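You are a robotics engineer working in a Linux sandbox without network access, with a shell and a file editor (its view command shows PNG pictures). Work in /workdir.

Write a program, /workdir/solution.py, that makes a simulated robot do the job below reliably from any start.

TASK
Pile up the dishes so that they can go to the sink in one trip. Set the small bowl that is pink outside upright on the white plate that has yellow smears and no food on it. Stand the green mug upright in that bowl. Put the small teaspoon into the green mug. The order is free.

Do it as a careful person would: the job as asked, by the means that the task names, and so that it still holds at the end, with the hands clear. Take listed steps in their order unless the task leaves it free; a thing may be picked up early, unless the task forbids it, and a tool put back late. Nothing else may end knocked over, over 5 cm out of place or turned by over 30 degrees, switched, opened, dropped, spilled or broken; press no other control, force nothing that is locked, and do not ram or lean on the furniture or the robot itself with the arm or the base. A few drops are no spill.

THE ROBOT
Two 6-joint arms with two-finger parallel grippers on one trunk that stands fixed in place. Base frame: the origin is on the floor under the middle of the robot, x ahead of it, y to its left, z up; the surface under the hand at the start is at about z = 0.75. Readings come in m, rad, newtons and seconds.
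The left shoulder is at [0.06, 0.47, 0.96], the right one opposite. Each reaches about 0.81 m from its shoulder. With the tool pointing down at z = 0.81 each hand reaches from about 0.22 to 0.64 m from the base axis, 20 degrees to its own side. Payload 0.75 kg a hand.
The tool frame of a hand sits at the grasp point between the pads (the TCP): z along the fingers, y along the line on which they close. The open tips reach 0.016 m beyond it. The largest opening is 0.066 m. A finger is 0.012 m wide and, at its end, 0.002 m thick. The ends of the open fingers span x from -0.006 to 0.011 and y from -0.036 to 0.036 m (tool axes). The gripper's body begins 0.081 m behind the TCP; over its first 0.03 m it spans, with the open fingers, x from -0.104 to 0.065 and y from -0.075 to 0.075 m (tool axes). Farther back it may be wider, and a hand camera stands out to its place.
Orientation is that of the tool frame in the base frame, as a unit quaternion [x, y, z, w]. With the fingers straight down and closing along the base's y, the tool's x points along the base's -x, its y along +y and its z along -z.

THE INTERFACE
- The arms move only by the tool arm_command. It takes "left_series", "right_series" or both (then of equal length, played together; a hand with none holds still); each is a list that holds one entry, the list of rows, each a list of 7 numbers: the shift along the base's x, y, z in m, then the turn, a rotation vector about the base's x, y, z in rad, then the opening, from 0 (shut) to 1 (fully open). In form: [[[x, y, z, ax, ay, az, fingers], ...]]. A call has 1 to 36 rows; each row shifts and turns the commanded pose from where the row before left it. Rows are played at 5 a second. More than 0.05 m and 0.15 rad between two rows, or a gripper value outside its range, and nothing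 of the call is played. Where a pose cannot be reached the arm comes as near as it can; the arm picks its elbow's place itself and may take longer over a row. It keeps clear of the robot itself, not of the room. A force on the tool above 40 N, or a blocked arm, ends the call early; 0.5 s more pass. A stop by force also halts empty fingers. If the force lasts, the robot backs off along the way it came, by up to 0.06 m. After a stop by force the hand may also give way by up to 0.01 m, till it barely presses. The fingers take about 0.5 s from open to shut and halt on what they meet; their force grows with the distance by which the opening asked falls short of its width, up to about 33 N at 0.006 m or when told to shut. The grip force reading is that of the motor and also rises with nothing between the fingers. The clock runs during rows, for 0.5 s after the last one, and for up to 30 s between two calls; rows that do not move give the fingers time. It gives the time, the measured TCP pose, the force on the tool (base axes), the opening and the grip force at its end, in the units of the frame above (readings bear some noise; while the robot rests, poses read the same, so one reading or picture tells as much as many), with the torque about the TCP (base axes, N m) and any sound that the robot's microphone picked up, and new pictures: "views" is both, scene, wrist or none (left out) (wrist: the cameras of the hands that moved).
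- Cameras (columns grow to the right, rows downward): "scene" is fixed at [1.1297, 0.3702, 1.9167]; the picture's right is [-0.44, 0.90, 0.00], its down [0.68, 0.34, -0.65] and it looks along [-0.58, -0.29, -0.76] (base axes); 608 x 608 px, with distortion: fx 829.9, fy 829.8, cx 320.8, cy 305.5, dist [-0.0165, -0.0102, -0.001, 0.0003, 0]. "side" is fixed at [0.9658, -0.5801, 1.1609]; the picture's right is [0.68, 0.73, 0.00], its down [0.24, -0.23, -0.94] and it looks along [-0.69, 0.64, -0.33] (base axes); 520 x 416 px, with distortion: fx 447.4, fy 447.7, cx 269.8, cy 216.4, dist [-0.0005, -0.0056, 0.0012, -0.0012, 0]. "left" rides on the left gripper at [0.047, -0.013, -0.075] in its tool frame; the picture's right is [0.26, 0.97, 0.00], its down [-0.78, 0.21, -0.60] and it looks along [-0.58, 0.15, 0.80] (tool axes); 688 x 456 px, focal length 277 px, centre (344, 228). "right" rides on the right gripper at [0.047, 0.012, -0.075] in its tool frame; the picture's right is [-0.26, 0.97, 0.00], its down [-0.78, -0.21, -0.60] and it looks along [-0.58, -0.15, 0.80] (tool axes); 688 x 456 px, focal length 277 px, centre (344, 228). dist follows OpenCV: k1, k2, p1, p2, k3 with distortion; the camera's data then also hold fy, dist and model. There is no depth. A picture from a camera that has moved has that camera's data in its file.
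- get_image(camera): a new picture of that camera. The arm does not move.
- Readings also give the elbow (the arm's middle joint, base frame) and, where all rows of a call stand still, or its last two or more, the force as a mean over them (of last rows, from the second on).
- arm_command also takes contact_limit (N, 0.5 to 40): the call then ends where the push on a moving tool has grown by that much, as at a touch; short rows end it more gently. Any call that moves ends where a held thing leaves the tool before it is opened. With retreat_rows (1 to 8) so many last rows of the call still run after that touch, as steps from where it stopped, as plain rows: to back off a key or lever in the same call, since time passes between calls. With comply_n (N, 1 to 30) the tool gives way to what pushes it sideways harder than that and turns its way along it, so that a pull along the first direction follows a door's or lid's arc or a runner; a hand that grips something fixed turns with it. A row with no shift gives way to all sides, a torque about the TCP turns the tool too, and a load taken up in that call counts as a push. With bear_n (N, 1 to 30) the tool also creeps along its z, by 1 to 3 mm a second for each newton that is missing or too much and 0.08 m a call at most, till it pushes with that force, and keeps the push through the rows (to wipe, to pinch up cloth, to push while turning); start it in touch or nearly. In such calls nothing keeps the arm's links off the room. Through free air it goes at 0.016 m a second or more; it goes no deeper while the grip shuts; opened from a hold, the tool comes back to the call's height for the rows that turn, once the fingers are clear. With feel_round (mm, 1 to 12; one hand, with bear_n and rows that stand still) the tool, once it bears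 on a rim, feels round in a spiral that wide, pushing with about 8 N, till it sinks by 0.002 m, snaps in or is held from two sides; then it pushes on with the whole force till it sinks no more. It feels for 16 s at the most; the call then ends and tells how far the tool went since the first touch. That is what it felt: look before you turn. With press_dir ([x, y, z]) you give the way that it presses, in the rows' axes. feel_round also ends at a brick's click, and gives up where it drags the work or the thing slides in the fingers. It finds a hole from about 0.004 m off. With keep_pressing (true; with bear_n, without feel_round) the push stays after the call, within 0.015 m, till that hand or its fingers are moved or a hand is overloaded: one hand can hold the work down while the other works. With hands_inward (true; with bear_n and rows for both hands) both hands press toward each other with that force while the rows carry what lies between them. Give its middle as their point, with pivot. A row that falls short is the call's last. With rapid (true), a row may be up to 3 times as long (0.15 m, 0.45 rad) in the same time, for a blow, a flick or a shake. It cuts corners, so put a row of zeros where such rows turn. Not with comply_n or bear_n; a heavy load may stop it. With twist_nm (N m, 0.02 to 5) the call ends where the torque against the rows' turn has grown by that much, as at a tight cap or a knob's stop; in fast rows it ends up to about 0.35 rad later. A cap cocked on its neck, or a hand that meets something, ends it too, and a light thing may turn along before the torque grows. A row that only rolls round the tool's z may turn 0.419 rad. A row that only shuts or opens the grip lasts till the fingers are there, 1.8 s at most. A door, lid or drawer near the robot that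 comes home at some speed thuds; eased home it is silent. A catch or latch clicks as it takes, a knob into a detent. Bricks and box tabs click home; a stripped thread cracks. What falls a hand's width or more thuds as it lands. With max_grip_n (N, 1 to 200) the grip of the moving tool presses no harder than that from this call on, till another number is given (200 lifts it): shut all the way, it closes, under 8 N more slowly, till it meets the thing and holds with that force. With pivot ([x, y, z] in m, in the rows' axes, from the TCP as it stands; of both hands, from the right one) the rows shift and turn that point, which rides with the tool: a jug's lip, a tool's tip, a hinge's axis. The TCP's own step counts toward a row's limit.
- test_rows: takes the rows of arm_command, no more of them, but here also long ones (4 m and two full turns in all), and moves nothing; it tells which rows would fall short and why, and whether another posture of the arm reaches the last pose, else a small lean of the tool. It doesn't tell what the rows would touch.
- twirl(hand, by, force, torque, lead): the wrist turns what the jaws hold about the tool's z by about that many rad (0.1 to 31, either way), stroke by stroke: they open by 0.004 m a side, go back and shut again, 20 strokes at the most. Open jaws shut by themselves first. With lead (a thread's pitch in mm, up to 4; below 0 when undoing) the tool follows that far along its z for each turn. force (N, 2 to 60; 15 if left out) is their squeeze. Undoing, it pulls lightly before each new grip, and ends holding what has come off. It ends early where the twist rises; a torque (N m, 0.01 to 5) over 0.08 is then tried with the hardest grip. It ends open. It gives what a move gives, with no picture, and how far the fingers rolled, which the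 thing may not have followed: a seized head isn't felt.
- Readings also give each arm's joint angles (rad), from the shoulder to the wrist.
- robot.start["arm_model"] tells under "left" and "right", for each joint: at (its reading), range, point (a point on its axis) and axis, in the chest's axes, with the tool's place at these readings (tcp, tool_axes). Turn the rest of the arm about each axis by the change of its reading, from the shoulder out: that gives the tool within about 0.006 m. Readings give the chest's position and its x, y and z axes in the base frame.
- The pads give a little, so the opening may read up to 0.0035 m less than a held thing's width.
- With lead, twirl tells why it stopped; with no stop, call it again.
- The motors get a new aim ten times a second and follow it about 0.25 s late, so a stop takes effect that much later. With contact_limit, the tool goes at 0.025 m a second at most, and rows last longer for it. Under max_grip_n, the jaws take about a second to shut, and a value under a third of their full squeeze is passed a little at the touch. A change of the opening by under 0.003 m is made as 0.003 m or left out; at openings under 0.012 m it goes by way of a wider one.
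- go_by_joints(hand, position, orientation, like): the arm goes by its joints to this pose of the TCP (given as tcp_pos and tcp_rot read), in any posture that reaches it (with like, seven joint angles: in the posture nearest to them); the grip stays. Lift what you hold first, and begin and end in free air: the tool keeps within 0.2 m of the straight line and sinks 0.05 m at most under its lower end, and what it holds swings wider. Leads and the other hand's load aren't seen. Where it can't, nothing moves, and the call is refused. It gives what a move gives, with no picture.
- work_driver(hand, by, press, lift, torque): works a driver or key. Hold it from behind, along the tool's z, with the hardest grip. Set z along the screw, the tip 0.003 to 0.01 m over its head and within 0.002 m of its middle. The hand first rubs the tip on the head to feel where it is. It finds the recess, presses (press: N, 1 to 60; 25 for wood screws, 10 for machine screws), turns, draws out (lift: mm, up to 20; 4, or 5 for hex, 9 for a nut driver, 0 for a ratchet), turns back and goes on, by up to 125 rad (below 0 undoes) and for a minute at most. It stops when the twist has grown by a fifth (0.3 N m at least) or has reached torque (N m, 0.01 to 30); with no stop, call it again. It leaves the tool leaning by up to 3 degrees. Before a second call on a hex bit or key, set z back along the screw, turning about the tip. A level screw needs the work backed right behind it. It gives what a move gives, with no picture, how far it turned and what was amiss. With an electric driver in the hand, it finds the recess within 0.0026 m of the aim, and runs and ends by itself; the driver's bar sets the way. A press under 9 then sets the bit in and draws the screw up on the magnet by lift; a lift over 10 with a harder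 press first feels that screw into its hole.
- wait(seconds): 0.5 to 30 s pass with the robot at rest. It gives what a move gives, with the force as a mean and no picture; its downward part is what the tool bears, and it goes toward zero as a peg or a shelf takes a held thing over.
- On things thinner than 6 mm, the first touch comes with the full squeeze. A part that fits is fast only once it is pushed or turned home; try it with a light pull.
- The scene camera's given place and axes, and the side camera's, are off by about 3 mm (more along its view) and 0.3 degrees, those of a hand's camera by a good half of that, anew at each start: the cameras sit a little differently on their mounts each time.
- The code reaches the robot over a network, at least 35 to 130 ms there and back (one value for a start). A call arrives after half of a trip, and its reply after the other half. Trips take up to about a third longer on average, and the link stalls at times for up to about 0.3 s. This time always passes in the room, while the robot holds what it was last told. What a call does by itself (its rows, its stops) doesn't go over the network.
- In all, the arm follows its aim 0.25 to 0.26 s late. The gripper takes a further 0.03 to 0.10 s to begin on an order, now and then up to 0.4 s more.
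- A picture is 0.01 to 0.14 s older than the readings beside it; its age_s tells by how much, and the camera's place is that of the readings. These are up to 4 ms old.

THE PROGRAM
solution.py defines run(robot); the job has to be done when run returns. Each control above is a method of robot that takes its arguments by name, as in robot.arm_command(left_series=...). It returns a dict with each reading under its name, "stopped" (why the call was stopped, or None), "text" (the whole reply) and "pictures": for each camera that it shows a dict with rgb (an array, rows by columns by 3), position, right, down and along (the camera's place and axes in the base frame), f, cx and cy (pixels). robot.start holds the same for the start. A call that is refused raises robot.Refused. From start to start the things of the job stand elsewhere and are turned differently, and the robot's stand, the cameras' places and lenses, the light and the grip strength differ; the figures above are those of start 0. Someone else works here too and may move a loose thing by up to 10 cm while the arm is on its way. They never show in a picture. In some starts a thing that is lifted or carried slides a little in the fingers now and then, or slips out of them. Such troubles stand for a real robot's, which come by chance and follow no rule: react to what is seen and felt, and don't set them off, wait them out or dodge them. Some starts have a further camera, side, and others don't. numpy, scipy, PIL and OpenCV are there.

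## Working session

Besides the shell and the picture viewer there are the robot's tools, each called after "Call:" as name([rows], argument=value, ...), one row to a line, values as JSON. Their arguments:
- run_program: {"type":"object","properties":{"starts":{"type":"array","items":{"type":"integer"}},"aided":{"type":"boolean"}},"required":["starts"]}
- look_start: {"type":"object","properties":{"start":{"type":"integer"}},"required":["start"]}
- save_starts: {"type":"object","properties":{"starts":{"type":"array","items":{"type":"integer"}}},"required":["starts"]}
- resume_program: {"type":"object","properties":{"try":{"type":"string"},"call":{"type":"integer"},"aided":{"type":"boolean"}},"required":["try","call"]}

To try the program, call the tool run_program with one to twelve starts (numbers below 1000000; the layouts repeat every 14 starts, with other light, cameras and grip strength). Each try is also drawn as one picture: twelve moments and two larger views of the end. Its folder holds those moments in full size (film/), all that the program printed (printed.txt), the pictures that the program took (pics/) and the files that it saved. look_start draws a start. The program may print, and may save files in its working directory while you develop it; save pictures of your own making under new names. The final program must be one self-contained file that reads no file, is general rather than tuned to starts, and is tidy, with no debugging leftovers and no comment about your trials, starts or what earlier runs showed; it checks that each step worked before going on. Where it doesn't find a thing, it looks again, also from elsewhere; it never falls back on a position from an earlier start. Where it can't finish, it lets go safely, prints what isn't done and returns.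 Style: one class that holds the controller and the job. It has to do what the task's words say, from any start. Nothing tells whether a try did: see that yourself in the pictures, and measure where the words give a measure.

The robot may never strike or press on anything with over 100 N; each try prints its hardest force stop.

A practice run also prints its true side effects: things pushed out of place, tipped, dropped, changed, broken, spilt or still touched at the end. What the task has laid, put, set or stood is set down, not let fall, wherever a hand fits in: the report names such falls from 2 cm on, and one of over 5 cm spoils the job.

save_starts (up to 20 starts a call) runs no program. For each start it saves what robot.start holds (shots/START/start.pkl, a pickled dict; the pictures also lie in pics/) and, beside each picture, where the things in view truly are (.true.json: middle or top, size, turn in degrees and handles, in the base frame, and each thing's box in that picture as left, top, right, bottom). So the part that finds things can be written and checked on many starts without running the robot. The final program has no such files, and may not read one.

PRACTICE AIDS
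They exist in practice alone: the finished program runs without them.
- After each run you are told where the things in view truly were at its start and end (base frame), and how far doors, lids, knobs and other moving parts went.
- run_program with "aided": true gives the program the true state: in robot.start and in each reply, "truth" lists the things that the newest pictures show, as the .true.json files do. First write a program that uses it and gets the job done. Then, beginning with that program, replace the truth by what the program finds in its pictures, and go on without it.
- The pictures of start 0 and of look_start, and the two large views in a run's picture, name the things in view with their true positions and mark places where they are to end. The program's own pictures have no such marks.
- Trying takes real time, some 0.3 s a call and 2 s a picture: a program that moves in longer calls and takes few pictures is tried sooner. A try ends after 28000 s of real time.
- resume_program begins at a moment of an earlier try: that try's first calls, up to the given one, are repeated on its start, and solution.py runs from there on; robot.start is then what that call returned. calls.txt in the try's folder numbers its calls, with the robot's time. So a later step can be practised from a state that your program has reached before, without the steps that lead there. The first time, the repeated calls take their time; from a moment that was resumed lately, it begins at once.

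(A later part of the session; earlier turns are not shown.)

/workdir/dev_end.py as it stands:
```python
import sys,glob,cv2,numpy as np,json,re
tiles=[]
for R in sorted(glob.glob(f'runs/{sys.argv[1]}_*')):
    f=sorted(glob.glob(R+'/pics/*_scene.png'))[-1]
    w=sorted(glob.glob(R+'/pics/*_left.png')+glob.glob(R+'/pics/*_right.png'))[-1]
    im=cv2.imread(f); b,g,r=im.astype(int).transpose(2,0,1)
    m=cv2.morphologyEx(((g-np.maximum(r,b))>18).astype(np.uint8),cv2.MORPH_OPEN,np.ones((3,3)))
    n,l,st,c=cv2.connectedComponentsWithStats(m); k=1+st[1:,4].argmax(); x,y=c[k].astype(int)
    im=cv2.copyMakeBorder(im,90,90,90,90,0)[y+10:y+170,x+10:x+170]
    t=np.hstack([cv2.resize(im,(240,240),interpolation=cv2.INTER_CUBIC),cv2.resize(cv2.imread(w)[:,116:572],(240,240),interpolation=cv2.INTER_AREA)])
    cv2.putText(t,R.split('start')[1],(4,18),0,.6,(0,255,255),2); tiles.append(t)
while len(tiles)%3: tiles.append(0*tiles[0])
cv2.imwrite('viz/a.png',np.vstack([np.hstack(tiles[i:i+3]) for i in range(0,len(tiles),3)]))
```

Call:
run_program(starts=[342,343,344,345,346,347,348,349,350,351,352,353])

```text
start 342: the program ran to its end; ended at 231 s after 146 calls; force stops 0; side effects: none; picture: runs/080_start342/film.png
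truly, at the start (base frame, m): small bowl middle [0.33, 0.241, 0.781], turned 34.0 degrees; curry plate middle [0.288, -0.006, 0.764], turned -61.0 degrees; mug middle [0.659, 0.148, 0.797], turned 59.0 degrees; teaspoon middle [0.577, -0.072, 0.757], turned -107.0 degrees; toothpick holder middle [0.279, -0.211, 0.764], turned -46.0 degrees; holder cap middle [0.254, -0.234, 0.764], turned -49.0 degrees; tumbler middle [0.53, 0.445, 0.796], turned -90.0 degrees; jug lid middle [0.482, -0.452, 0.97], turned 28.0 degrees
truly, at the end (base frame, m): small bowl middle [0.287, -0.006, 0.786], turned 19.0 degrees; curry plate middle [0.288, -0.006, 0.764], turned -61.0 degrees; mug middle [0.294, -0.012, 0.821], turned -41.0 degrees; teaspoon middle [0.273, 0.015, 0.841], turned -62.0 degrees; jug lid middle [0.482, -0.452, 0.97], turned 28.0 degrees; water jug middle [0.46, -0.464, 0.859], turned 28.0 degrees; jug lid middle [0.551, -0.62, 0.997], turned 2.0 degrees; yoghurt plate middle [0.296, -0.555, 0.764], turned -15.0 degrees; water jug middle [0.529, -0.621, 0.869], turned 2.0 degrees; holder cap middle [0.254, -0.234, 0.764], turned -49.0 degrees; tumbler middle [0.53, 0.445, 0.796], turned -90.0 degrees; toothpick holder middle [0.279, -0.211, 0.764], turned -46.0 degrees

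start 343: the program ran to its end; ended at 197 s after 126 calls; force stops 0; side effects: none; picture: runs/080_start343/film.png
truly, at the start (base frame, m): small bowl middle [0.257, 0.155, 0.781], turned 169.0 degrees; curry plate middle [0.286, -0.118, 0.764], turned -103.0 degrees; mug middle [0.519, 0.141, 0.797], turned 76.0 degrees; teaspoon middle [0.576, -0.16, 0.757], turned -47.0 degrees; tumbler middle [0.53, 0.345, 0.796], turned -90.0 degrees; mug middle [0.665, 0.325, 0.797], turned 110.0 degrees; toothpick holder middle [0.279, -0.311, 0.764], turned -46.0 degrees; holder cap middle [0.254, -0.334, 0.764], turned -49.0 degrees
truly, at the end (base frame, m): small bowl middle [0.285, -0.116, 0.786], turned 173.0 degrees; curry plate middle [0.286, -0.118, 0.764], turned -103.0 degrees; mug middle [0.283, -0.107, 0.821], turned 107.0 degrees; teaspoon middle [0.304, -0.139, 0.845], turned 161.0 degrees; jug lid middle [0.482, -0.552, 0.97], turned 28.0 degrees; water jug middle [0.46, -0.564, 0.859], turned 28.0 degrees; holder cap middle [0.254, -0.334, 0.764], turned -49.0 degrees; toothpick holder middle [0.279, -0.311, 0.764], turned -46.0 degrees; yoghurt plate middle [0.296, -0.655, 0.764], turned -15.0 degrees; jug lid middle [0.551, -0.72, 0.997], turned 2.0 degrees; tumbler middle [0.53, 0.345, 0.796], turned -90.0 degrees

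start 344: the program ran to its end; ended at 233 s after 164 calls; force stops 0; side effects: none; picture: runs/080_start344/film.png
truly, at the start (base frame, m): small bowl middle [0.278, 0.146, 0.781], turned 94.0 degrees; curry plate middle [0.34, -0.224, 0.764], turned -120.0 degrees; mug middle [0.648, -0.099, 0.797], turned -139.0 degrees; teaspoon middle [0.621, -0.366, 0.757], turned -176.0 degrees; tumbler middle [0.53, 0.245, 0.796], turned -90.0 degrees; bread crumb middle [0.61, 0.1, 0.752], turned -90.0 degrees; toothpick holder middle [0.279, -0.411, 0.764], turned -46.0 degrees; holder cap middle [0.255, -0.434, 0.764], turned -49.0 degrees; mug middle [0.665, 0.225, 0.797], turned 110.0 degrees
truly, at the end (base frame, m): small bowl middle [0.34, -0.216, 0.786], turned 77.0 degrees; curry plate middle [0.34, -0.224, 0.764], turned -120.0 degrees; mug middle [0.336, -0.224, 0.821], turned -107.0 degrees; teaspoon middle [0.33, -0.193, 0.844], turned -42.0 degrees; jug lid middle [0.482, -0.652, 0.97], turned 28.0 degrees; holder cap middle [0.255, -0.434, 0.764], turned -49.0 degrees; toothpick holder middle [0.279, -0.411, 0.764], turned -46.0 degrees; water jug middle [0.46, -0.664, 0.859], turned 28.0 degrees; yoghurt plate middle [0.296, -0.755, 0.764], turned -15.0 degrees

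start 345: the program ran to its end; ended at 249 s after 149 calls; force stops 0; side effects: none; picture: runs/080_start345/film.png
truly, at the start (base frame, m): small bowl middle [0.328, 0.2, 0.781], turned -44.0 degrees; curry plate middle [0.303, -0.177, 0.764], turned -85.0 degrees; mug middle [0.566, 0.007, 0.797], turned 92.0 degrees; teaspoon middle [0.56, -0.215, 0.757], turned 66.0 degrees; toothpick holder middle [0.279, -0.361, 0.764], turned -46.0 degrees; holder cap middle [0.255, -0.384, 0.764], turned -49.0 degrees; tumbler middle [0.53, 0.295, 0.796], turned -90.0 degrees; bread crumb middle [0.61, 0.15, 0.752], turned -90.0 degrees; bread crumb middle [0.617, 0.161, 0.752], turned 10.0 degrees
truly, at the end (base frame, m): small bowl middle [0.301, -0.181, 0.786], turned 71.0 degrees; curry plate middle [0.303, -0.177, 0.764], turned -85.0 degrees; mug middle [0.296, -0.175, 0.821], turned 138.0 degrees; teaspoon middle [0.319, -0.199, 0.842], turned 135.0 degrees; jug lid middle [0.482, -0.602, 0.97], turned 28.0 degrees; holder cap middle [0.255, -0.384, 0.764], turned -49.0 degrees; toothpick holder middle [0.279, -0.361, 0.764], turned -46.0 degrees; water jug middle [0.46, -0.614, 0.859], turned 28.0 degrees; yoghurt plate middle [0.296, -0.705, 0.764], turned -15.0 degrees; jug lid middle [0.551, -0.77, 0.997], turned 2.0 degrees

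start 346: the program ran to its end; ended at 175 s after 115 calls; force stops 0; side effects: none; picture: runs/080_start346/film.png
truly, at the start (base frame, m): small bowl middle [0.278, -0.033, 0.781], turned 32.0 degrees; curry plate middle [0.342, -0.304, 0.764], turned 53.0 degrees; mug middle [0.524, -0.231, 0.797], turned -90.0 degrees; teaspoon middle [0.616, -0.245, 0.757], turned 98.0 degrees; toothpick holder middle [0.279, -0.511, 0.764], turned -46.0 degrees; holder cap middle [0.255, -0.534, 0.764], turned -49.0 degrees; tumbler middle [0.53, 0.145, 0.796], turned -90.0 degrees; jug lid middle [0.482, -0.752, 0.97], turned 28.0 degrees
truly, at the end (base frame, m): small bowl middle [0.348, -0.299, 0.786], turned 3.0 degrees; curry plate middle [0.342, -0.304, 0.764], turned 53.0 degrees; mug middle [0.346, -0.307, 0.822], turned -105.0 degrees; teaspoon middle [0.338, -0.281, 0.841], turned -36.0 degrees; toothpick holder middle [0.279, -0.511, 0.764], turned -46.0 degrees; holder cap middle [0.255, -0.534, 0.764], turned -49.0 degrees; jug lid middle [0.482, -0.752, 0.97], turned 28.0 degrees; water jug middle [0.46, -0.764, 0.859], turned 28.0 degrees

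start 347: the program ran to its end; ended at 194 s after 120 calls; force stops 0; side effects: none; picture: runs/080_start347/film.png
truly, at the start (base frame, m): small bowl middle [0.422, 0.145, 0.781], turned 34.0 degrees; curry plate middle [0.301, -0.099, 0.764], turned 79.0 degrees; mug middle [0.643, 0.088, 0.797], turned -134.0 degrees; teaspoon middle [0.529, -0.125, 0.757], turned 50.0 degrees; toothpick holder middle [0.279, -0.261, 0.764], turned -46.0 degrees; holder cap middle [0.255, -0.284, 0.764], turned -49.0 degrees; jug lid middle [0.482, -0.502, 0.97], turned 28.0 degrees; tumbler middle [0.53, 0.395, 0.796], turned -90.0 degrees; water jug middle [0.46, -0.514, 0.859], turned 28.0 degrees
truly, at the end (base frame, m): small bowl middle [0.301, -0.105, 0.786], turned 29.0 degrees; curry plate middle [0.301, -0.099, 0.764], turned 79.0 degrees; mug middle [0.293, -0.108, 0.821], turned -165.0 degrees; teaspoon middle [0.326, -0.106, 0.843], turned 173.0 degrees; jug lid middle [0.482, -0.502, 0.97], turned 28.0 degrees; water jug middle [0.46, -0.514, 0.859], turned 28.0 degrees; yoghurt plate middle [0.296, -0.605, 0.764], turned -15.0 degrees; jug lid middle [0.551, -0.67, 0.997], turned 2.0 degrees; holder cap middle [0.255, -0.284, 0.764], turned -49.0 degrees; toothpick holder middle [0.279, -0.261, 0.764], turned -46.0 degrees; water jug middle [0.529, -0.671, 0.869], turned 2.0 degrees; tumbler middle [0.53, 0.395, 0.796], turned -90.0 degrees

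start 348: the program ran to its end; ended at 183 s after 116 calls; force stops 0; side effects: none; picture: runs/080_start348/film.png
truly, at the start (base frame, m): small bowl middle [0.432, 0.154, 0.781], turned 103.0 degrees; curry plate middle [0.291, -0.086, 0.764], turned -72.0 degrees; mug middle [0.517, -0.064, 0.797], turned -84.0 degrees; teaspoon middle [0.653, -0.121, 0.757], turned -19.0 degrees; toothpick holder middle [0.279, -0.311, 0.764], turned -46.0 degrees; holder cap middle [0.255, -0.334, 0.764], turned -49.0 degrees; tumbler middle [0.53, 0.345, 0.796], turned -90.0 degrees; bread crumb middle [0.598, 0.197, 0.752], turned 60.0 degrees; bread crumb middle [0.61, 0.2, 0.752], turned -90.0 degrees; bread crumb middle [0.614, 0.187, 0.752], turned -40.0 degrees; bread crumb middle [0.617, 0.211, 0.752], turned 10.0 degrees
truly, at the end (base frame, m): small bowl middle [0.289, -0.086, 0.786], turned 17.0 degrees; curry plate middle [0.291, -0.086, 0.764], turned -72.0 degrees; mug middle [0.29, -0.094, 0.821], turned -78.0 degrees; teaspoon middle [0.275, -0.062, 0.843], turned -39.0 degrees; jug lid middle [0.482, -0.552, 0.97], turned 28.0 degrees; water jug middle [0.46, -0.564, 0.859], turned 28.0 degrees; holder cap middle [0.255, -0.334, 0.764], turned -49.0 degrees; toothpick holder middle [0.279, -0.311, 0.764], turned -46.0 degrees; yoghurt plate middle [0.296, -0.655, 0.764], turned -15.0 degrees; jug lid middle [0.551, -0.72, 0.997], turned 2.0 degrees; tumbler middle [0.53, 0.345, 0.796], turned -90.0 degrees

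start 349: the program ran to its end; ended at 234 s after 149 calls; force stops 0; side effects: none; picture: runs/080_start349/film.png
truly, at the start (base frame, m): small bowl middle [0.342, 0.226, 0.781], turned 90.0 degrees; curry plate middle [0.335, -0.065, 0.764], turned -178.0 degrees; mug middle [0.58, 0.105, 0.797], turned -122.0 degrees; teaspoon middle [0.625, -0.204, 0.757], turned -177.0 degrees; tumbler middle [0.53, 0.345, 0.796], turned -90.0 degrees; toothpick holder middle [0.279, -0.311, 0.764], turned -46.0 degrees; holder cap middle [0.254, -0.334, 0.764], turned -49.0 degrees; bread crumb middle [0.61, 0.2, 0.752], turned -90.0 degrees
truly, at the end (base frame, m): small bowl middle [0.334, -0.069, 0.786], turned 120.0 degrees; curry plate middle [0.335, -0.065, 0.764], turned -178.0 degrees; mug middle [0.326, -0.066, 0.822], turned 168.0 degrees; teaspoon middle [0.36, -0.076, 0.843], turned 148.0 degrees; jug lid middle [0.482, -0.552, 0.97], turned 28.0 degrees; water jug middle [0.46, -0.564, 0.859], turned 28.0 degrees; holder cap middle [0.254, -0.334, 0.764], turned -49.0 degrees; toothpick holder middle [0.279, -0.311, 0.764], turned -46.0 degrees; yoghurt plate middle [0.296, -0.655, 0.764], turned -15.0 degrees; jug lid middle [0.551, -0.72, 0.997], turned 2.0 degrees; tumbler middle [0.53, 0.345, 0.796], turned -90.0 degrees; water jug middle [0.529, -0.721, 0.869], turned 2.0 degrees

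start 350: the program ran to its end; ended at 236 s after 153 calls; force stops 0; side effects: none; picture: runs/080_start350/film.png
truly, at the start (base frame, m): small bowl middle [0.427, 0.224, 0.781], turned -115.0 degrees; curry plate middle [0.292, -0.047, 0.764], turned 93.0 degrees; mug middle [0.492, 0.008, 0.797], turned -168.0 degrees; teaspoon middle [0.644, -0.107, 0.757], turned -123.0 degrees; toothpick holder middle [0.279, -0.261, 0.764], turned -46.0 degrees; holder cap middle [0.255, -0.284, 0.764], turned -49.0 degrees; tumbler middle [0.53, 0.395, 0.796], turned -90.0 degrees; bread crumb middle [0.61, 0.25, 0.752], turned -90.0 degrees; bread crumb middle [0.617, 0.261, 0.752], turned 10.0 degrees; mug middle [0.665, 0.375, 0.797], turned 110.0 degrees
truly, at the end (base frame, m): small bowl middle [0.294, -0.049, 0.786], turned -165.0 degrees; curry plate middle [0.292, -0.047, 0.764], turned 93.0 degrees; mug middle [0.286, -0.049, 0.822], turned 166.0 degrees; teaspoon middle [0.319, -0.06, 0.844], turned 154.0 degrees; jug lid middle [0.482, -0.502, 0.97], turned 28.0 degrees; water jug middle [0.46, -0.514, 0.859], turned 28.0 degrees; yoghurt plate middle [0.296, -0.605, 0.764], turned -15.0 degrees; jug lid middle [0.551, -0.67, 0.997], turned 2.0 degrees; holder cap middle [0.255, -0.284, 0.764], turned -49.0 degrees; toothpick holder middle [0.279, -0.261, 0.764], turned -46.0 degrees; tumbler middle [0.53, 0.395, 0.796], turned -90.0 degrees; water jug middle [0.529, -0.671, 0.869], turned 2.0 degrees

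start 351: the program ran to its end; ended at 171 s after 113 calls; force stops 0; side effects: none; picture: runs/080_start351/film.png
truly, at the start (base frame, m): small bowl middle [0.316, 0.138, 0.781], turned -136.0 degrees; curry plate middle [0.348, -0.159, 0.764], turned -64.0 degrees; mug middle [0.606, -0.073, 0.797], turned -130.0 degrees; teaspoon middle [0.613, -0.237, 0.757], turned -27.0 degrees; tumbler middle [0.53, 0.295, 0.796], turned -90.0 degrees; toothpick holder middle [0.279, -0.361, 0.764], turned -46.0 degrees; bread crumb middle [0.61, 0.15, 0.752], turned -90.0 degrees; bread crumb middle [0.617, 0.161, 0.752], turned 10.0 degrees; holder cap middle [0.254, -0.384, 0.764], turned -49.0 degrees; mug middle [0.665, 0.275, 0.797], turned 110.0 degrees
truly, at the end (base frame, m): small bowl middle [0.35, -0.151, 0.786], turned -142.0 degrees; curry plate middle [0.348, -0.159, 0.764], turned -64.0 degrees; mug middle [0.351, -0.158, 0.822], turned -89.0 degrees; teaspoon middle [0.342, -0.132, 0.843], turned -24.0 degrees; jug lid middle [0.482, -0.602, 0.97], turned 28.0 degrees; holder cap middle [0.254, -0.384, 0.764], turned -49.0 degrees; toothpick holder middle [0.279, -0.361, 0.764], turned -46.0 degrees; water jug middle [0.46, -0.614, 0.859], turned 28.0 degrees; yoghurt plate middle [0.296, -0.705, 0.764], turned -15.0 degrees; jug lid middle [0.551, -0.77, 0.997], turned 2.0 degrees

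start 352: the program ran to its end; ended at 278 s after 175 calls; force stops 0; side effects: none; picture: runs/080_start352/film.png
truly, at the start (base frame, m): small bowl middle [0.35, 0.037, 0.781], turned 40.0 degrees; curry plate middle [0.296, -0.202, 0.764], turned 100.0 degrees; mug middle [0.467, 0.056, 0.797], turned 86.0 degrees; teaspoon middle [0.617, -0.111, 0.757], turned -156.0 degrees; tumbler middle [0.48, 0.295, 0.796], turned -90.0 degrees; toothpick holder middle [0.229, -0.361, 0.764], turned -46.0 degrees; mug middle [0.615, 0.275, 0.797], turned 110.0 degrees; holder cap middle [0.204, -0.384, 0.764], turned -49.0 degrees
truly, at the end (base frame, m): small bowl middle [0.3, -0.192, 0.786], turned 52.0 degrees; curry plate middle [0.296, -0.202, 0.764], turned 100.0 degrees; mug middle [0.299, -0.183, 0.821], turned 92.0 degrees; teaspoon middle [0.318, -0.218, 0.847], turned 129.0 degrees; jug lid middle [0.432, -0.602, 0.97], turned 28.0 degrees; water jug middle [0.41, -0.614, 0.859], turned 28.0 degrees; holder cap middle [0.204, -0.384, 0.764], turned -49.0 degrees; toothpick holder middle [0.229, -0.361, 0.764], turned -46.0 degrees; jug lid middle [0.501, -0.77, 0.997], turned 2.0 degrees; yoghurt plate middle [0.246, -0.705, 0.764], turned -15.0 degrees; tumbler middle [0.48, 0.295, 0.796], turned -90.0 degrees; water jug middle [0.479, -0.771, 0.869], turned 2.0 degrees
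Trouble: the right arm was stopped: stopped in row 15 (right hand): the held thing left the tool; the commanded pose is now the measured one

start 353: the program ran to its end; ended at 257 s after 180 calls; force stops 0; side effects: none; picture: runs/080_start353/film.png
truly, at the start (base frame, m): small bowl middle [0.277, 0.179, 0.781], turned -153.0 degrees; curry plate middle [0.366, -0.136, 0.764], turned 12.0 degrees; mug middle [0.504, 0.168, 0.797], turned 166.0 degrees; teaspoon middle [0.636, -0.207, 0.757], turned -174.0 degrees; tumbler middle [0.53, 0.345, 0.796], turned -90.0 degrees; toothpick holder middle [0.279, -0.311, 0.764], turned -46.0 degrees; holder cap middle [0.254, -0.334, 0.764], turned -49.0 degrees; mug middle [0.665, 0.325, 0.797], turned 110.0 degrees
truly, at the end (base frame, m): small bowl middle [0.366, -0.137, 0.786], turned -108.0 degrees; curry plate middle [0.366, -0.136, 0.764], turned 12.0 degrees; mug middle [0.359, -0.142, 0.821], turned -148.0 degrees; teaspoon middle [0.371, -0.117, 0.842], turned -68.0 degrees; jug lid middle [0.482, -0.552, 0.97], turned 28.0 degrees; water jug middle [0.46, -0.564, 0.859], turned 28.0 degrees; holder cap middle [0.254, -0.334, 0.764], turned -49.0 degrees; toothpick holder middle [0.279, -0.311, 0.764], turned -46.0 degrees; yoghurt plate middle [0.296, -0.655, 0.764], turned -15.0 degrees; jug lid middle [0.551, -0.72, 0.997], turned 2.0 degrees; tumbler middle [0.53, 0.345, 0.796], turned -90.0 degrees
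```

```bash
cd /workdir && python dev_end.py 080 && cat runs/080_start*/printed.txt
```

```text
Trouble: the right arm was stopped: stopped in row 15 (right hand): the held thing left the tool; the commanded pose is now the measured one
```

View /workdir/viz/a.png

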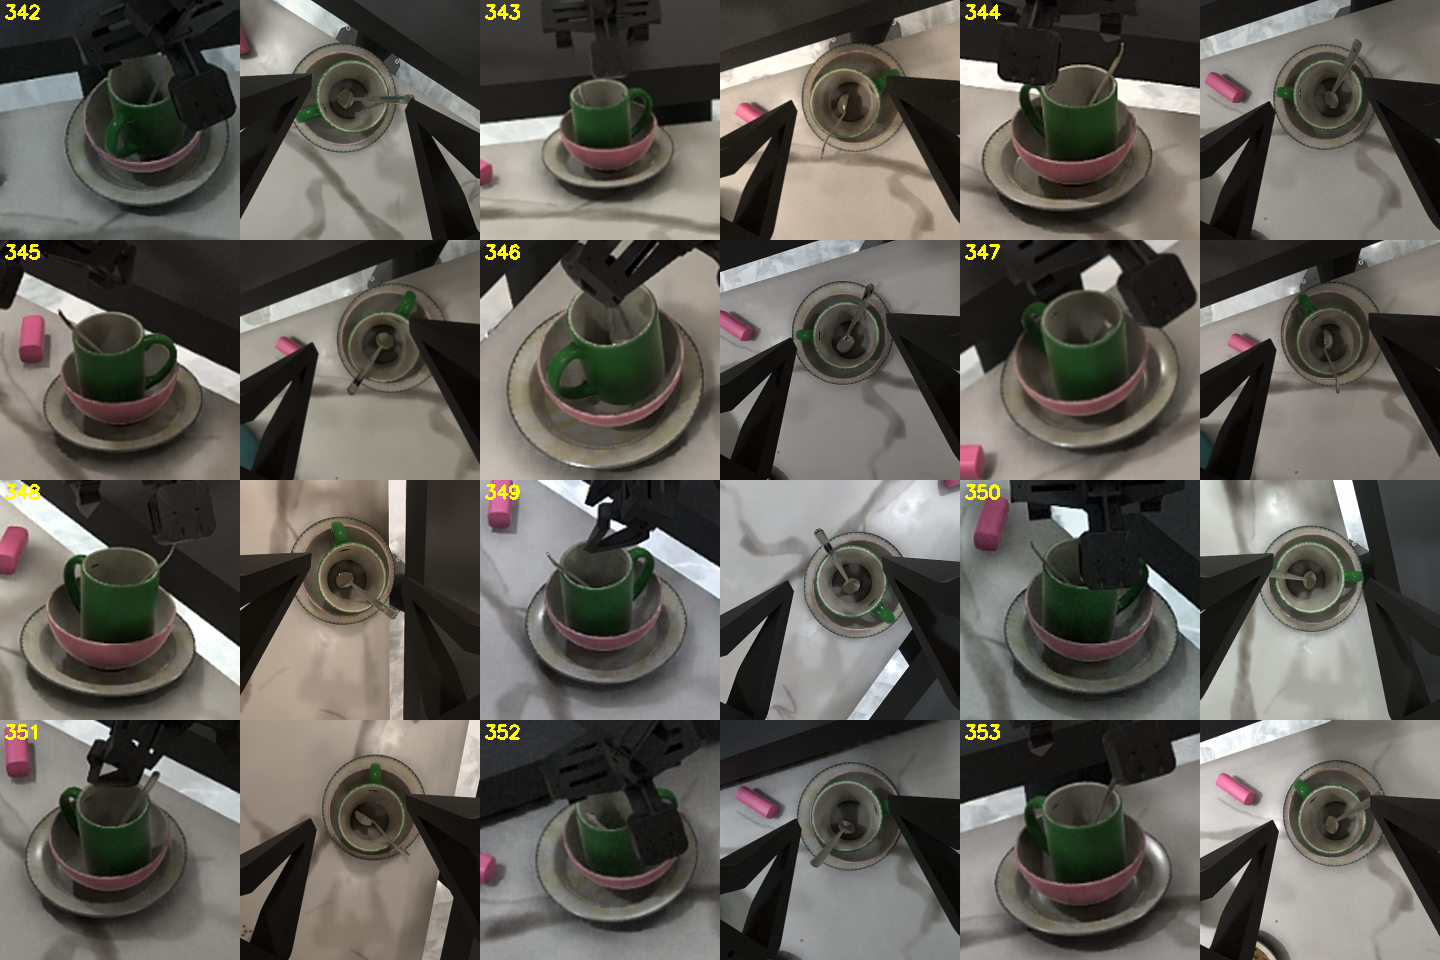

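View /workdir/runs/080_start352/film.png

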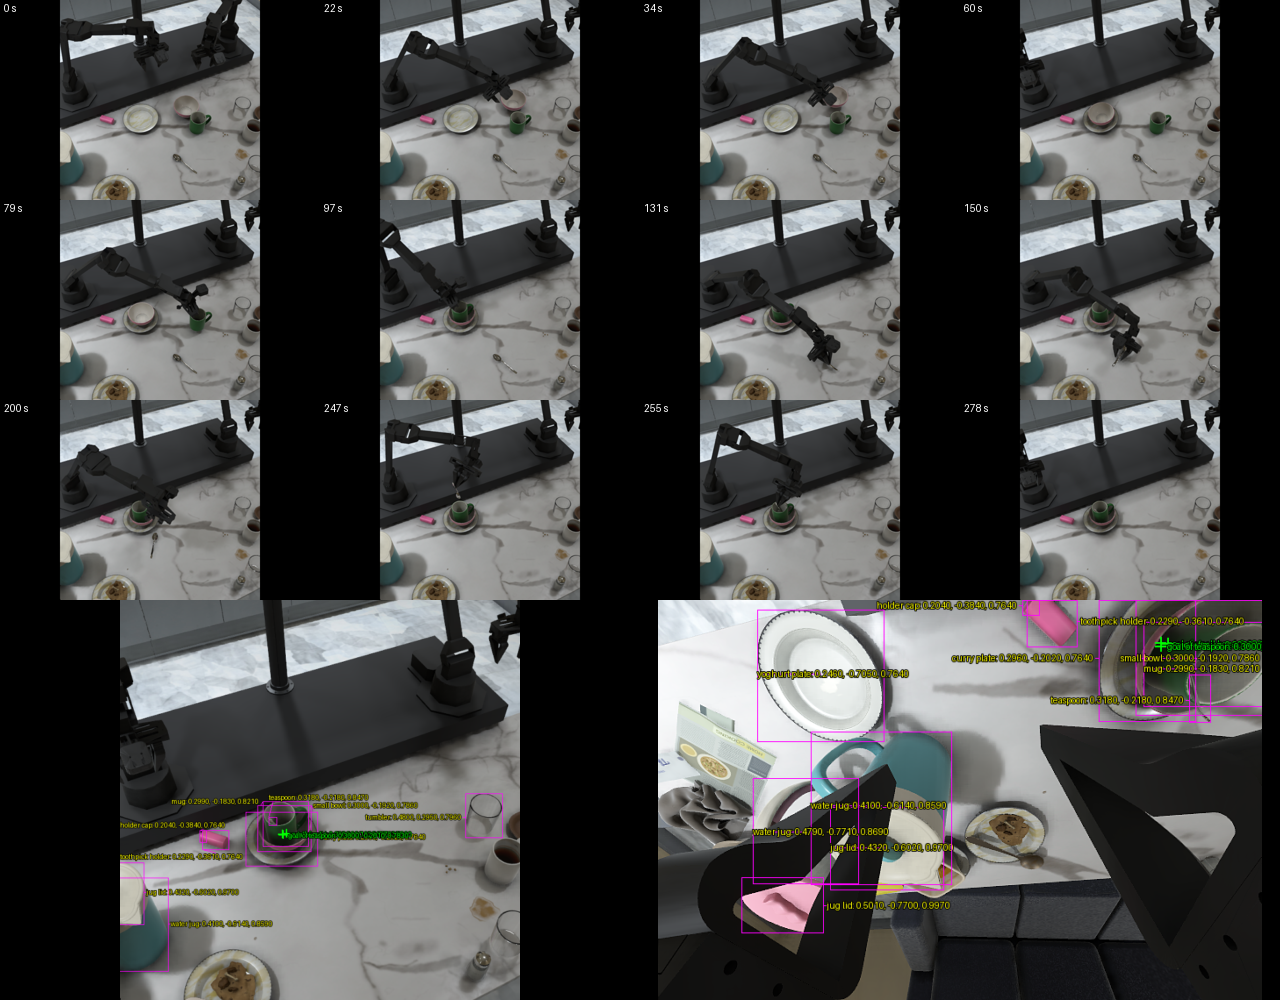

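```bash
cd /workdir && grep -n -i -E "left the tool|stopped" runs/080_start352/calls.txt | cut -c1-200; sed -n 100,125p runs/080_start352/calls.txt | cut -c1-90; cmp solution.py bak/final_080.py && echo same
```

```text
100 145.4 s arm_command
101 146.4 s arm_command
102 147.4 s arm_command
103 148.4 s arm_command
104 150.2 s arm_command
105 152.4 s arm_command
106 158.0 s arm_command
107 158.2 s get_image
108 164.7 s arm_command
109 164.8 s get_image
110 165.0 s get_image
111 170.3 s arm_command
112 174.9 s arm_command
113 175.1 s get_image
114 177.4 s arm_command
115 177.5 s get_image
116 179.1 s arm_command
117 180.1 s arm_command
118 181.1 s arm_command
119 182.2 s arm_command
120 183.2 s arm_command
121 184.2 s arm_command
122 185.0 s arm_command
123 185.1 s get_image
124 187.3 s arm_command
125 189.4 s arm_command
same
```

Call:
run_program(starts=[354,355,356,357,358,359,360,361,362,363,364,365])

```text
start 354: the program ran to its end; ended at 330 s after 214 calls; force stops 0; side effects: none; picture: runs/081_start354/film.png
truly, at the start (base frame, m): small bowl middle [0.412, 0.218, 0.781], turned 51.0 degrees; curry plate middle [0.35, -0.026, 0.764], turned 2.0 degrees; mug middle [0.589, 0.112, 0.797], turned -91.0 degrees; teaspoon middle [0.541, -0.087, 0.757], turned -175.0 degrees; tumbler middle [0.53, 0.395, 0.796], turned -90.0 degrees; toothpick holder middle [0.279, -0.261, 0.764], turned -46.0 degrees; holder cap middle [0.254, -0.284, 0.764], turned -49.0 degrees; mug middle [0.665, 0.375, 0.797], turned 110.0 degrees
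truly, at the end (base frame, m): small bowl middle [0.348, -0.032, 0.786], turned 18.0 degrees; curry plate middle [0.35, -0.026, 0.764], turned 2.0 degrees; mug middle [0.346, -0.042, 0.82], turned -103.0 degrees; teaspoon middle [0.358, -0.017, 0.838], turned -127.0 degrees; jug lid middle [0.482, -0.502, 0.97], turned 28.0 degrees; water jug middle [0.46, -0.514, 0.859], turned 28.0 degrees; yoghurt plate middle [0.296, -0.605, 0.764], turned -15.0 degrees; jug lid middle [0.551, -0.67, 0.997], turned 2.0 degrees; holder cap middle [0.254, -0.284, 0.764], turned -49.0 degrees; toothpick holder middle [0.279, -0.261, 0.764], turned -46.0 degrees; tumbler middle [0.53, 0.395, 0.796], turned -90.0 degrees; water jug middle [0.529, -0.671, 0.869], turned 2.0 degrees
Trouble: the right arm was stopped: stopped in row 15 (right hand): the held thing left the tool; the commanded pose is now the measured one
Trouble: the right arm was stopped: stopped in row 10 (right hand): the held thing left the tool; the commanded pose is now the measured one

start 355: the program ran to its end; ended at 395 s after 256 calls; force stops 0; side effects: none; picture: runs/081_start355/film.png
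truly, at the start (base frame, m): small bowl middle [0.389, 0.251, 0.781], turned 11.0 degrees; curry plate middle [0.382, -0.108, 0.764], turned -100.0 degrees; mug middle [0.454, 0.084, 0.797], turned -3.0 degrees; teaspoon middle [0.619, -0.108, 0.757], turned 7.0 degrees; tumbler middle [0.53, 0.345, 0.796], turned -90.0 degrees; mug middle [0.665, 0.325, 0.797], turned 110.0 degrees; toothpick holder middle [0.279, -0.311, 0.764], turned -46.0 degrees; holder cap middle [0.255, -0.334, 0.764], turned -49.0 degrees
truly, at the end (base frame, m): small bowl middle [0.376, -0.121, 0.786], turned -113.0 degrees; curry plate middle [0.382, -0.114, 0.764], turned -107.0 degrees; mug middle [0.382, -0.113, 0.82], turned 45.0 degrees; teaspoon middle [0.365, -0.148, 0.841], turned 93.0 degrees; jug lid middle [0.482, -0.552, 0.97], turned 28.0 degrees; water jug middle [0.46, -0.564, 0.859], turned 28.0 degrees; holder cap middle [0.255, -0.334, 0.764], turned -49.0 degrees; toothpick holder middle [0.279, -0.311, 0.764], turned -46.0 degrees; yoghurt plate middle [0.296, -0.655, 0.764], turned -15.0 degrees; jug lid middle [0.551, -0.72, 0.997], turned 2.0 degrees; tumbler middle [0.53, 0.345, 0.796], turned -90.0 degrees; water jug middle [0.529, -0.721, 0.869], turned 2.0 degrees
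Trouble: the right arm was stopped: stopped in row 21 (right hand): the held thing left the tool; the commanded pose is now the measured one
Trouble: the left arm was stopped: stopped in row 13 (left hand): the held thing left the tool; the commanded pose is now the measured one
Trouble: the left arm was stopped: stopped in row 10 (left hand): the held thing left the tool; the commanded pose is now the measured one

start 356: the program ran to its end; ended at 245 s after 174 calls; force stops 0; side effects: none; picture: runs/081_start356/film.png
truly, at the start (base frame, m): small bowl middle [0.33, 0.241, 0.781], turned 34.0 degrees; curry plate middle [0.288, -0.006, 0.764], turned -61.0 degrees; mug middle [0.659, 0.148, 0.797], turned 59.0 degrees; teaspoon middle [0.577, -0.072, 0.757], turned -107.0 degrees; toothpick holder middle [0.279, -0.211, 0.764], turned -46.0 degrees; holder cap middle [0.255, -0.234, 0.764], turned -49.0 degrees; jug lid middle [0.482, -0.452, 0.97], turned 28.0 degrees; water jug middle [0.46, -0.464, 0.859], turned 28.0 degrees; chicken scrap middle [0.63, -0.282, 0.765], turned -117.0 degrees
truly, at the end (base frame, m): small bowl middle [0.29, -0.008, 0.786], turned 0.0 degrees; curry plate middle [0.288, -0.006, 0.764], turned -61.0 degrees; mug middle [0.299, -0.011, 0.821], turned -26.0 degrees; teaspoon middle [0.283, 0.014, 0.842], turned -56.0 degrees; jug lid middle [0.482, -0.452, 0.97], turned 28.0 degrees; water jug middle [0.46, -0.464, 0.859], turned 28.0 degrees; jug lid middle [0.551, -0.62, 0.997], turned 2.0 degrees; yoghurt plate middle [0.296, -0.555, 0.764], turned -15.0 degrees; holder cap middle [0.255, -0.234, 0.764], turned -49.0 degrees; water jug middle [0.529, -0.621, 0.869], turned 2.0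 degrees; tumbler middle [0.53, 0.445, 0.796], turned -90.0 degrees; toothpick holder middle [0.279, -0.211, 0.764], turned -46.0 degrees

start 357: the program ran to its end; ended at 215 s after 139 calls; force stops 0; side effects: none; picture: runs/081_start357/film.png
truly, at the start (base frame, m): small bowl middle [0.257, 0.155, 0.781], turned 169.0 degrees; curry plate middle [0.286, -0.118, 0.764], turned -103.0 degrees; mug middle [0.519, 0.141, 0.797], turned 76.0 degrees; teaspoon middle [0.576, -0.16, 0.757], turned -47.0 degrees; tumbler middle [0.53, 0.345, 0.796], turned -90.0 degrees; toothpick holder middle [0.279, -0.311, 0.764], turned -46.0 degrees; holder cap middle [0.254, -0.334, 0.764], turned -49.0 degrees; bread crumb middle [0.61, 0.2, 0.752], turned -90.0 degrees
truly, at the end (base frame, m): small bowl middle [0.285, -0.125, 0.786], turned -169.0 degrees; curry plate middle [0.286, -0.118, 0.764], turned -103.0 degrees; mug middle [0.287, -0.116, 0.821], turned 76.0 degrees; teaspoon middle [0.272, -0.123, 0.841], turned -52.0 degrees; jug lid middle [0.482, -0.552, 0.97], turned 28.0 degrees; water jug middle [0.46, -0.564, 0.859], turned 28.0 degrees; holder cap middle [0.254, -0.334, 0.764], turned -49.0 degrees; toothpick holder middle [0.279, -0.311, 0.764], turned -46.0 degrees; yoghurt plate middle [0.296, -0.655, 0.764], turned -15.0 degrees; jug lid middle [0.551, -0.72, 0.997], turned 2.0 degrees; tumbler middle [0.53, 0.345, 0.796], turned -90.0 degrees
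Trouble: the right arm was stopped: stopped in row 10 (right hand): the held thing left the tool; the commanded pose is now the measured one

start 358: the program ran to its end; ended at 105 s after 65 calls; force stops 0; side effects: none; picture: runs/081_start358/film.png
truly, at the start (base frame, m): small bowl middle [0.278, 0.146, 0.781], turned 94.0 degrees; curry plate middle [0.34, -0.224, 0.764], turned -120.0 degrees; mug middle [0.648, -0.099, 0.797], turned -139.0 degrees; teaspoon middle [0.621, -0.366, 0.757], turned -176.0 degrees; toothpick holder middle [0.279, -0.411, 0.764], turned -46.0 degrees; tumbler middle [0.53, 0.245, 0.796], turned -90.0 degrees; holder cap middle [0.255, -0.434, 0.764], turned -49.0 degrees; mug middle [0.665, 0.225, 0.797], turned 110.0 degrees
truly, at the end (base frame, m): small bowl middle [0.345, -0.218, 0.786], turned 76.0 degrees; curry plate middle [0.34, -0.224, 0.764], turned -120.0 degrees; mug middle [0.728, -0.061, 0.797], turned -138.0 degrees; teaspoon middle [0.621, -0.366, 0.757], turned -176.0 degrees; jug lid middle [0.482, -0.652, 0.97], turned 28.0 degrees; holder cap middle [0.255, -0.434, 0.764], turned -49.0 degrees; toothpick holder middle [0.279, -0.411, 0.764], turned -46.0 degrees; water jug middle [0.46, -0.664, 0.859], turned 28.0 degrees; yoghurt plate middle [0.296, -0.755, 0.764], turned -15.0 degrees
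Trouble: no hand can bring the mug to the bowl
Trouble: no hand can bring the mug to the bowl
Trouble: no hand can bring the mug to the bowl
Trouble: no hand can bring the mug to the bowl
Trouble: no hand can bring the mug to the bowl
Trouble: no hand can bring the mug to the bowl
Trouble: no hand can bring the mug to the bowl
Trouble: no hand can bring the mug to the bowl
Trouble: no hand can bring the mug to the bowl
Trouble: no hand can bring the mug to the bowl
Trouble: no hand can bring the mug to the bowl
Not done: the mug was not seen in its place in the bowl.
Not done: the spoon was not seen in its place in the mug.

start 359: the program ran to its end; ended at 202 s after 128 calls; force stops 0; side effects: none; picture: runs/081_start359/film.png
truly, at the start (base frame, m): small bowl middle [0.328, 0.2, 0.781], turned -44.0 degrees; curry plate middle [0.303, -0.177, 0.764], turned -85.0 degrees; mug middle [0.566, 0.007, 0.797], turned 92.0 degrees; teaspoon middle [0.56, -0.215, 0.757], turned 66.0 degrees; tumbler middle [0.53, 0.295, 0.796], turned -90.0 degrees; toothpick holder middle [0.279, -0.361, 0.764], turned -46.0 degrees; holder cap middle [0.255, -0.384, 0.764], turned -49.0 degrees; bread crumb middle [0.61, 0.15, 0.752], turned -90.0 degrees; bread crumb middle [0.617, 0.161, 0.752], turned 10.0 degrees; mug middle [0.665, 0.275, 0.797], turned 110.0 degrees
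truly, at the end (base frame, m): small bowl middle [0.305, -0.174, 0.786], turned -43.0 degrees; curry plate middle [0.303, -0.177, 0.764], turned -85.0 degrees; mug middle [0.298, -0.166, 0.821], turned 138.0 degrees; teaspoon middle [0.326, -0.193, 0.841], turned 136.0 degrees; jug lid middle [0.482, -0.602, 0.97], turned 28.0 degrees; holder cap middle [0.255, -0.384, 0.764], turned -49.0 degrees; toothpick holder middle [0.279, -0.361, 0.764], turned -46.0 degrees; water jug middle [0.46, -0.614, 0.859], turned 28.0 degrees; yoghurt plate middle [0.296, -0.705, 0.764], turned -15.0 degrees; jug lid middle [0.551, -0.77, 0.997], turned 2.0 degrees

start 360: the program ran to its end; ended at 181 s after 120 calls; force stops 0; side effects: none; picture: runs/081_start360/film.png
truly, at the start (base frame, m): small bowl middle [0.278, -0.033, 0.781], turned 32.0 degrees; curry plate middle [0.342, -0.304, 0.764], turned 53.0 degrees; mug middle [0.524, -0.231, 0.797], turned -90.0 degrees; teaspoon middle [0.616, -0.245, 0.757], turned 98.0 degrees; tumbler middle [0.53, 0.145, 0.796], turned -90.0 degrees; toothpick holder middle [0.279, -0.511, 0.764], turned -46.0 degrees; bread crumb middle [0.598, -0.003, 0.752], turned 60.0 degrees; bread crumb middle [0.61, 0.0, 0.752], turned -90.0 degrees; bread crumb middle [0.614, -0.013, 0.752], turned -40.0 degrees; holder cap middle [0.255, -0.534, 0.764], turned -49.0 degrees; bread crumb middle [0.617, 0.011, 0.752], turned 10.0 degrees
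truly, at the end (base frame, m): small bowl middle [0.347, -0.297, 0.786], turned 3.0 degrees; curry plate middle [0.342, -0.304, 0.764], turned 53.0 degrees; mug middle [0.349, -0.305, 0.821], turned -91.0 degrees; teaspoon middle [0.337, -0.278, 0.842], turned -10.0 degrees; toothpick holder middle [0.279, -0.511, 0.764], turned -46.0 degrees; holder cap middle [0.255, -0.534, 0.764], turned -49.0 degrees; jug lid middle [0.482, -0.752, 0.97], turned 28.0 degrees; water jug middle [0.46, -0.764, 0.859], turned 28.0 degrees

start 361: the program ran to its end; ended at 199 s after 121 calls; force stops 0; side effects: none; picture: runs/081_start361/film.png
truly, at the start (base frame, m): small bowl middle [0.422, 0.145, 0.781], turned 34.0 degrees; curry plate middle [0.301, -0.099, 0.764], turned 79.0 degrees; mug middle [0.643, 0.088, 0.797], turned -134.0 degrees; teaspoon middle [0.529, -0.125, 0.757], turned 50.0 degrees; toothpick holder middle [0.279, -0.261, 0.764], turned -46.0 degrees; holder cap middle [0.255, -0.284, 0.764], turned -49.0 degrees
truly, at the end (base frame, m): small bowl middle [0.298, -0.1, 0.786], turned 64.0 degrees; curry plate middle [0.301, -0.099, 0.764], turned 79.0 degrees; mug middle [0.289, -0.097, 0.821], turned 171.0 degrees; teaspoon middle [0.317, -0.106, 0.84], turned 126.0 degrees; jug lid middle [0.482, -0.502, 0.97], turned 28.0 degrees; water jug middle [0.46, -0.514, 0.859], turned 28.0 degrees; yoghurt plate middle [0.296, -0.605, 0.764], turned -15.0 degrees; jug lid middle [0.551, -0.67, 0.997], turned 2.0 degrees; holder cap middle [0.255, -0.284, 0.764], turned -49.0 degrees; toothpick holder middle [0.279, -0.261, 0.764], turned -46.0 degrees; water jug middle [0.529, -0.671, 0.869], turned 2.0 degrees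; tumbler middle [0.53, 0.395, 0.796], turned -90.0 degrees

start 362: the program ran to its end; ended at 172 s after 115 calls; force stops 0; side effects: none; picture: runs/081_start362/film.png
truly, at the start (base frame, m): small bowl middle [0.432, 0.154, 0.781], turned 103.0 degrees; curry plate middle [0.291, -0.086, 0.764], turned -72.0 degrees; mug middle [0.517, -0.064, 0.797], turned -84.0 degrees; teaspoon middle [0.653, -0.121, 0.757], turned -19.0 degrees; toothpick holder middle [0.279, -0.311, 0.764], turned -46.0 degrees; holder cap middle [0.255, -0.334, 0.764], turned -49.0 degrees; tumbler middle [0.53, 0.345, 0.796], turned -90.0 degrees; jug lid middle [0.482, -0.552, 0.97], turned 28.0 degrees
truly, at the end (base frame, m): small bowl middle [0.292, -0.078, 0.786], turned 36.0 degrees; curry plate middle [0.291, -0.086, 0.764], turned -72.0 degrees; mug middle [0.295, -0.086, 0.821], turned -74.0 degrees; teaspoon middle [0.286, -0.055, 0.841], turned -97.0 degrees; jug lid middle [0.482, -0.552, 0.97], turned 28.0 degrees; water jug middle [0.46, -0.564, 0.859], turned 28.0 degrees; holder cap middle [0.255, -0.334, 0.764], turned -49.0 degrees; toothpick holder middle [0.279, -0.311, 0.764], turned -46.0 degrees; yoghurt plate middle [0.296, -0.655, 0.764], turned -15.0 degrees; jug lid middle [0.551, -0.72, 0.997], turned 2.0 degrees; tumbler middle [0.53, 0.345, 0.796], turned -90.0 degrees

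start 363: the program ran to its end; ended at 250 s after 159 calls; force stops 0; side effects: none; picture: runs/081_start363/film.png
truly, at the start (base frame, m): small bowl middle [0.342, 0.226, 0.781], turned 90.0 degrees; curry plate middle [0.335, -0.065, 0.764], turned -178.0 degrees; mug middle [0.58, 0.105, 0.797], turned -122.0 degrees; teaspoon middle [0.625, -0.204, 0.757], turned -177.0 degrees; toothpick holder middle [0.279, -0.311, 0.764], turned -46.0 degrees; holder cap middle [0.254, -0.334, 0.764], turned -49.0 degrees; tumbler middle [0.53, 0.345, 0.796], turned -90.0 degrees; bread crumb middle [0.61, 0.2, 0.752], turned -90.0 degrees
truly, at the end (base frame, m): small bowl middle [0.334, -0.063, 0.786], turned 165.0 degrees; curry plate middle [0.335, -0.065, 0.764], turned -178.0 degrees; mug middle [0.325, -0.065, 0.822], turned 178.0 degrees; teaspoon middle [0.362, -0.075, 0.846], turned 114.0 degrees; jug lid middle [0.482, -0.552, 0.97], turned 28.0 degrees; water jug middle [0.46, -0.564, 0.859], turned 28.0 degrees; holder cap middle [0.254, -0.334, 0.764], turned -49.0 degrees; toothpick holder middle [0.279, -0.311, 0.764], turned -46.0 degrees; yoghurt plate middle [0.296, -0.655, 0.764], turned -15.0 degrees; jug lid middle [0.551, -0.72, 0.997], turned 2.0 degrees; tumbler middle [0.53, 0.345, 0.796], turned -90.0 degrees

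start 364: the program ran to its end; ended at 321 s after 209 calls; force stops 0; side effects: none; picture: runs/081_start364/film.png
truly, at the start (base frame, m): small bowl middle [0.427, 0.224, 0.781], turned -115.0 degrees; curry plate middle [0.292, -0.047, 0.764], turned 93.0 degrees; mug middle [0.492, 0.008, 0.797], turned -168.0 degrees; teaspoon middle [0.644, -0.107, 0.757], turned -123.0 degrees; toothpick holder middle [0.279, -0.261, 0.764], turned -46.0 degrees; holder cap middle [0.255, -0.284, 0.764], turned -49.0 degrees; tumbler middle [0.53, 0.395, 0.796], turned -90.0 degrees; bread crumb middle [0.61, 0.25, 0.752], turned -90.0 degrees; jug lid middle [0.482, -0.502, 0.97], turned 28.0 degrees
truly, at the end (base frame, m): small bowl middle [0.289, -0.053, 0.786], turned -71.0 degrees; curry plate middle [0.292, -0.047, 0.764], turned 93.0 degrees; mug middle [0.28, -0.054, 0.821], turned 169.0 degrees; teaspoon middle [0.306, -0.069, 0.841], turned 154.0 degrees; jug lid middle [0.482, -0.502, 0.97], turned 28.0 degrees; water jug middle [0.46, -0.514, 0.859], turned 28.0 degrees; yoghurt plate middle [0.296, -0.605, 0.764], turned -15.0 degrees; jug lid middle [0.551, -0.67, 0.997], turned 2.0 degrees; holder cap middle [0.255, -0.284, 0.764], turned -49.0 degrees; toothpick holder middle [0.279, -0.261, 0.764], turned -46.0 degrees; water jug middle [0.529, -0.671, 0.869], turned 2.0 degrees; tumbler middle [0.53, 0.395, 0.796], turned -90.0 degrees
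Trouble: the left arm was stopped: stopped in row 10 (left hand): the held thing left the tool; the commanded pose is now the measured one
Trouble: the fingers did not shut on the spoon as they should

start 365: the program ran to its end; ended at 189 s after 123 calls; force stops 0; side effects: none; picture: runs/081_start365/film.png
truly, at the start (base frame, m): small bowl middle [0.316, 0.138, 0.781], turned -136.0 degrees; curry plate middle [0.348, -0.159, 0.764], turned -64.0 degrees; mug middle [0.606, -0.073, 0.797], turned -130.0 degrees; teaspoon middle [0.613, -0.237, 0.757], turned -27.0 degrees; toothpick holder middle [0.279, -0.361, 0.764], turned -46.0 degrees; holder cap middle [0.254, -0.384, 0.764], turned -49.0 degrees; tumbler middle [0.53, 0.295, 0.796], turned -90.0 degrees; bread crumb middle [0.61, 0.15, 0.752], turned -90.0 degrees; bread crumb middle [0.617, 0.161, 0.752], turned 10.0 degrees; mug middle [0.665, 0.275, 0.797], turned 110.0 degrees
truly, at the end (base frame, m): small bowl middle [0.351, -0.151, 0.786], turned -167.0 degrees; curry plate middle [0.348, -0.159, 0.764], turned -64.0 degrees; mug middle [0.355, -0.158, 0.822], turned -74.0 degrees; teaspoon middle [0.332, -0.131, 0.846], turned -48.0 degrees; jug lid middle [0.482, -0.602, 0.97], turned 28.0 degrees; holder cap middle [0.254, -0.384, 0.764], turned -49.0 degrees; toothpick holder middle [0.279, -0.361, 0.764], turned -46.0 degrees; water jug middle [0.46, -0.614, 0.859], turned 28.0 degrees; yoghurt plate middle [0.296, -0.705, 0.764], turned -15.0 degrees; jug lid middle [0.551, -0.77, 0.997], turned 2.0 degrees
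```

```bash
cd /workdir && python dev_end.py 081 && python - <<'P'
import cv2,numpy as np,glob
a=cv2.imread('viz/a.png'); cv2.imwrite('viz/a.png',cv2.resize(a,None,fx=0.8,fy=0.8,interpolation=cv2.INTER_AREA))
fs=sorted(glob.glob('runs/081_start358/pics/*_scene.png'))
print([f.split('/')[-1][:3] for f in fs])
ims=[cv2.imread(f) for f in (fs[1],fs[len(fs)//2-2],fs[-1])]
cv2.imwrite('viz/b.png',cv2.resize(np.hstack(ims),None,fx=0.6,fy=0.6,interpolation=cv2.INTER_AREA))
P
sed -n 36,56p runs/081_start358/calls.txt | tr '\n' ';'
```

```text
['000', '006', '009', '012', '016', '022', '029', '032', '036', '047', '050', '055', '058', '066', '067', '068', '069', '070', '071', '072', '073', '074', '075', '076']
36 51.6 s arm_command;37 53.7 s arm_command;38 56.1 s arm_command;39 59.7 s arm_command;40 59.8 s get_image;41 66.9 s arm_command;42 67.0 s get_image;43 67.2 s get_image;44 72.9 s arm_command;45 77.3 s arm_command;46 77.4 s get_image;47 77.5 s get_image;48 79.7 s arm_command;49 79.8 s get_image;50 79.9 s get_image;51 82.0 s arm_command;52 83.9 s arm_command;53 86.3 s arm_command;54 91.9 s arm_command;55 92.0 s get_image;56 93.3 s get_image;
```

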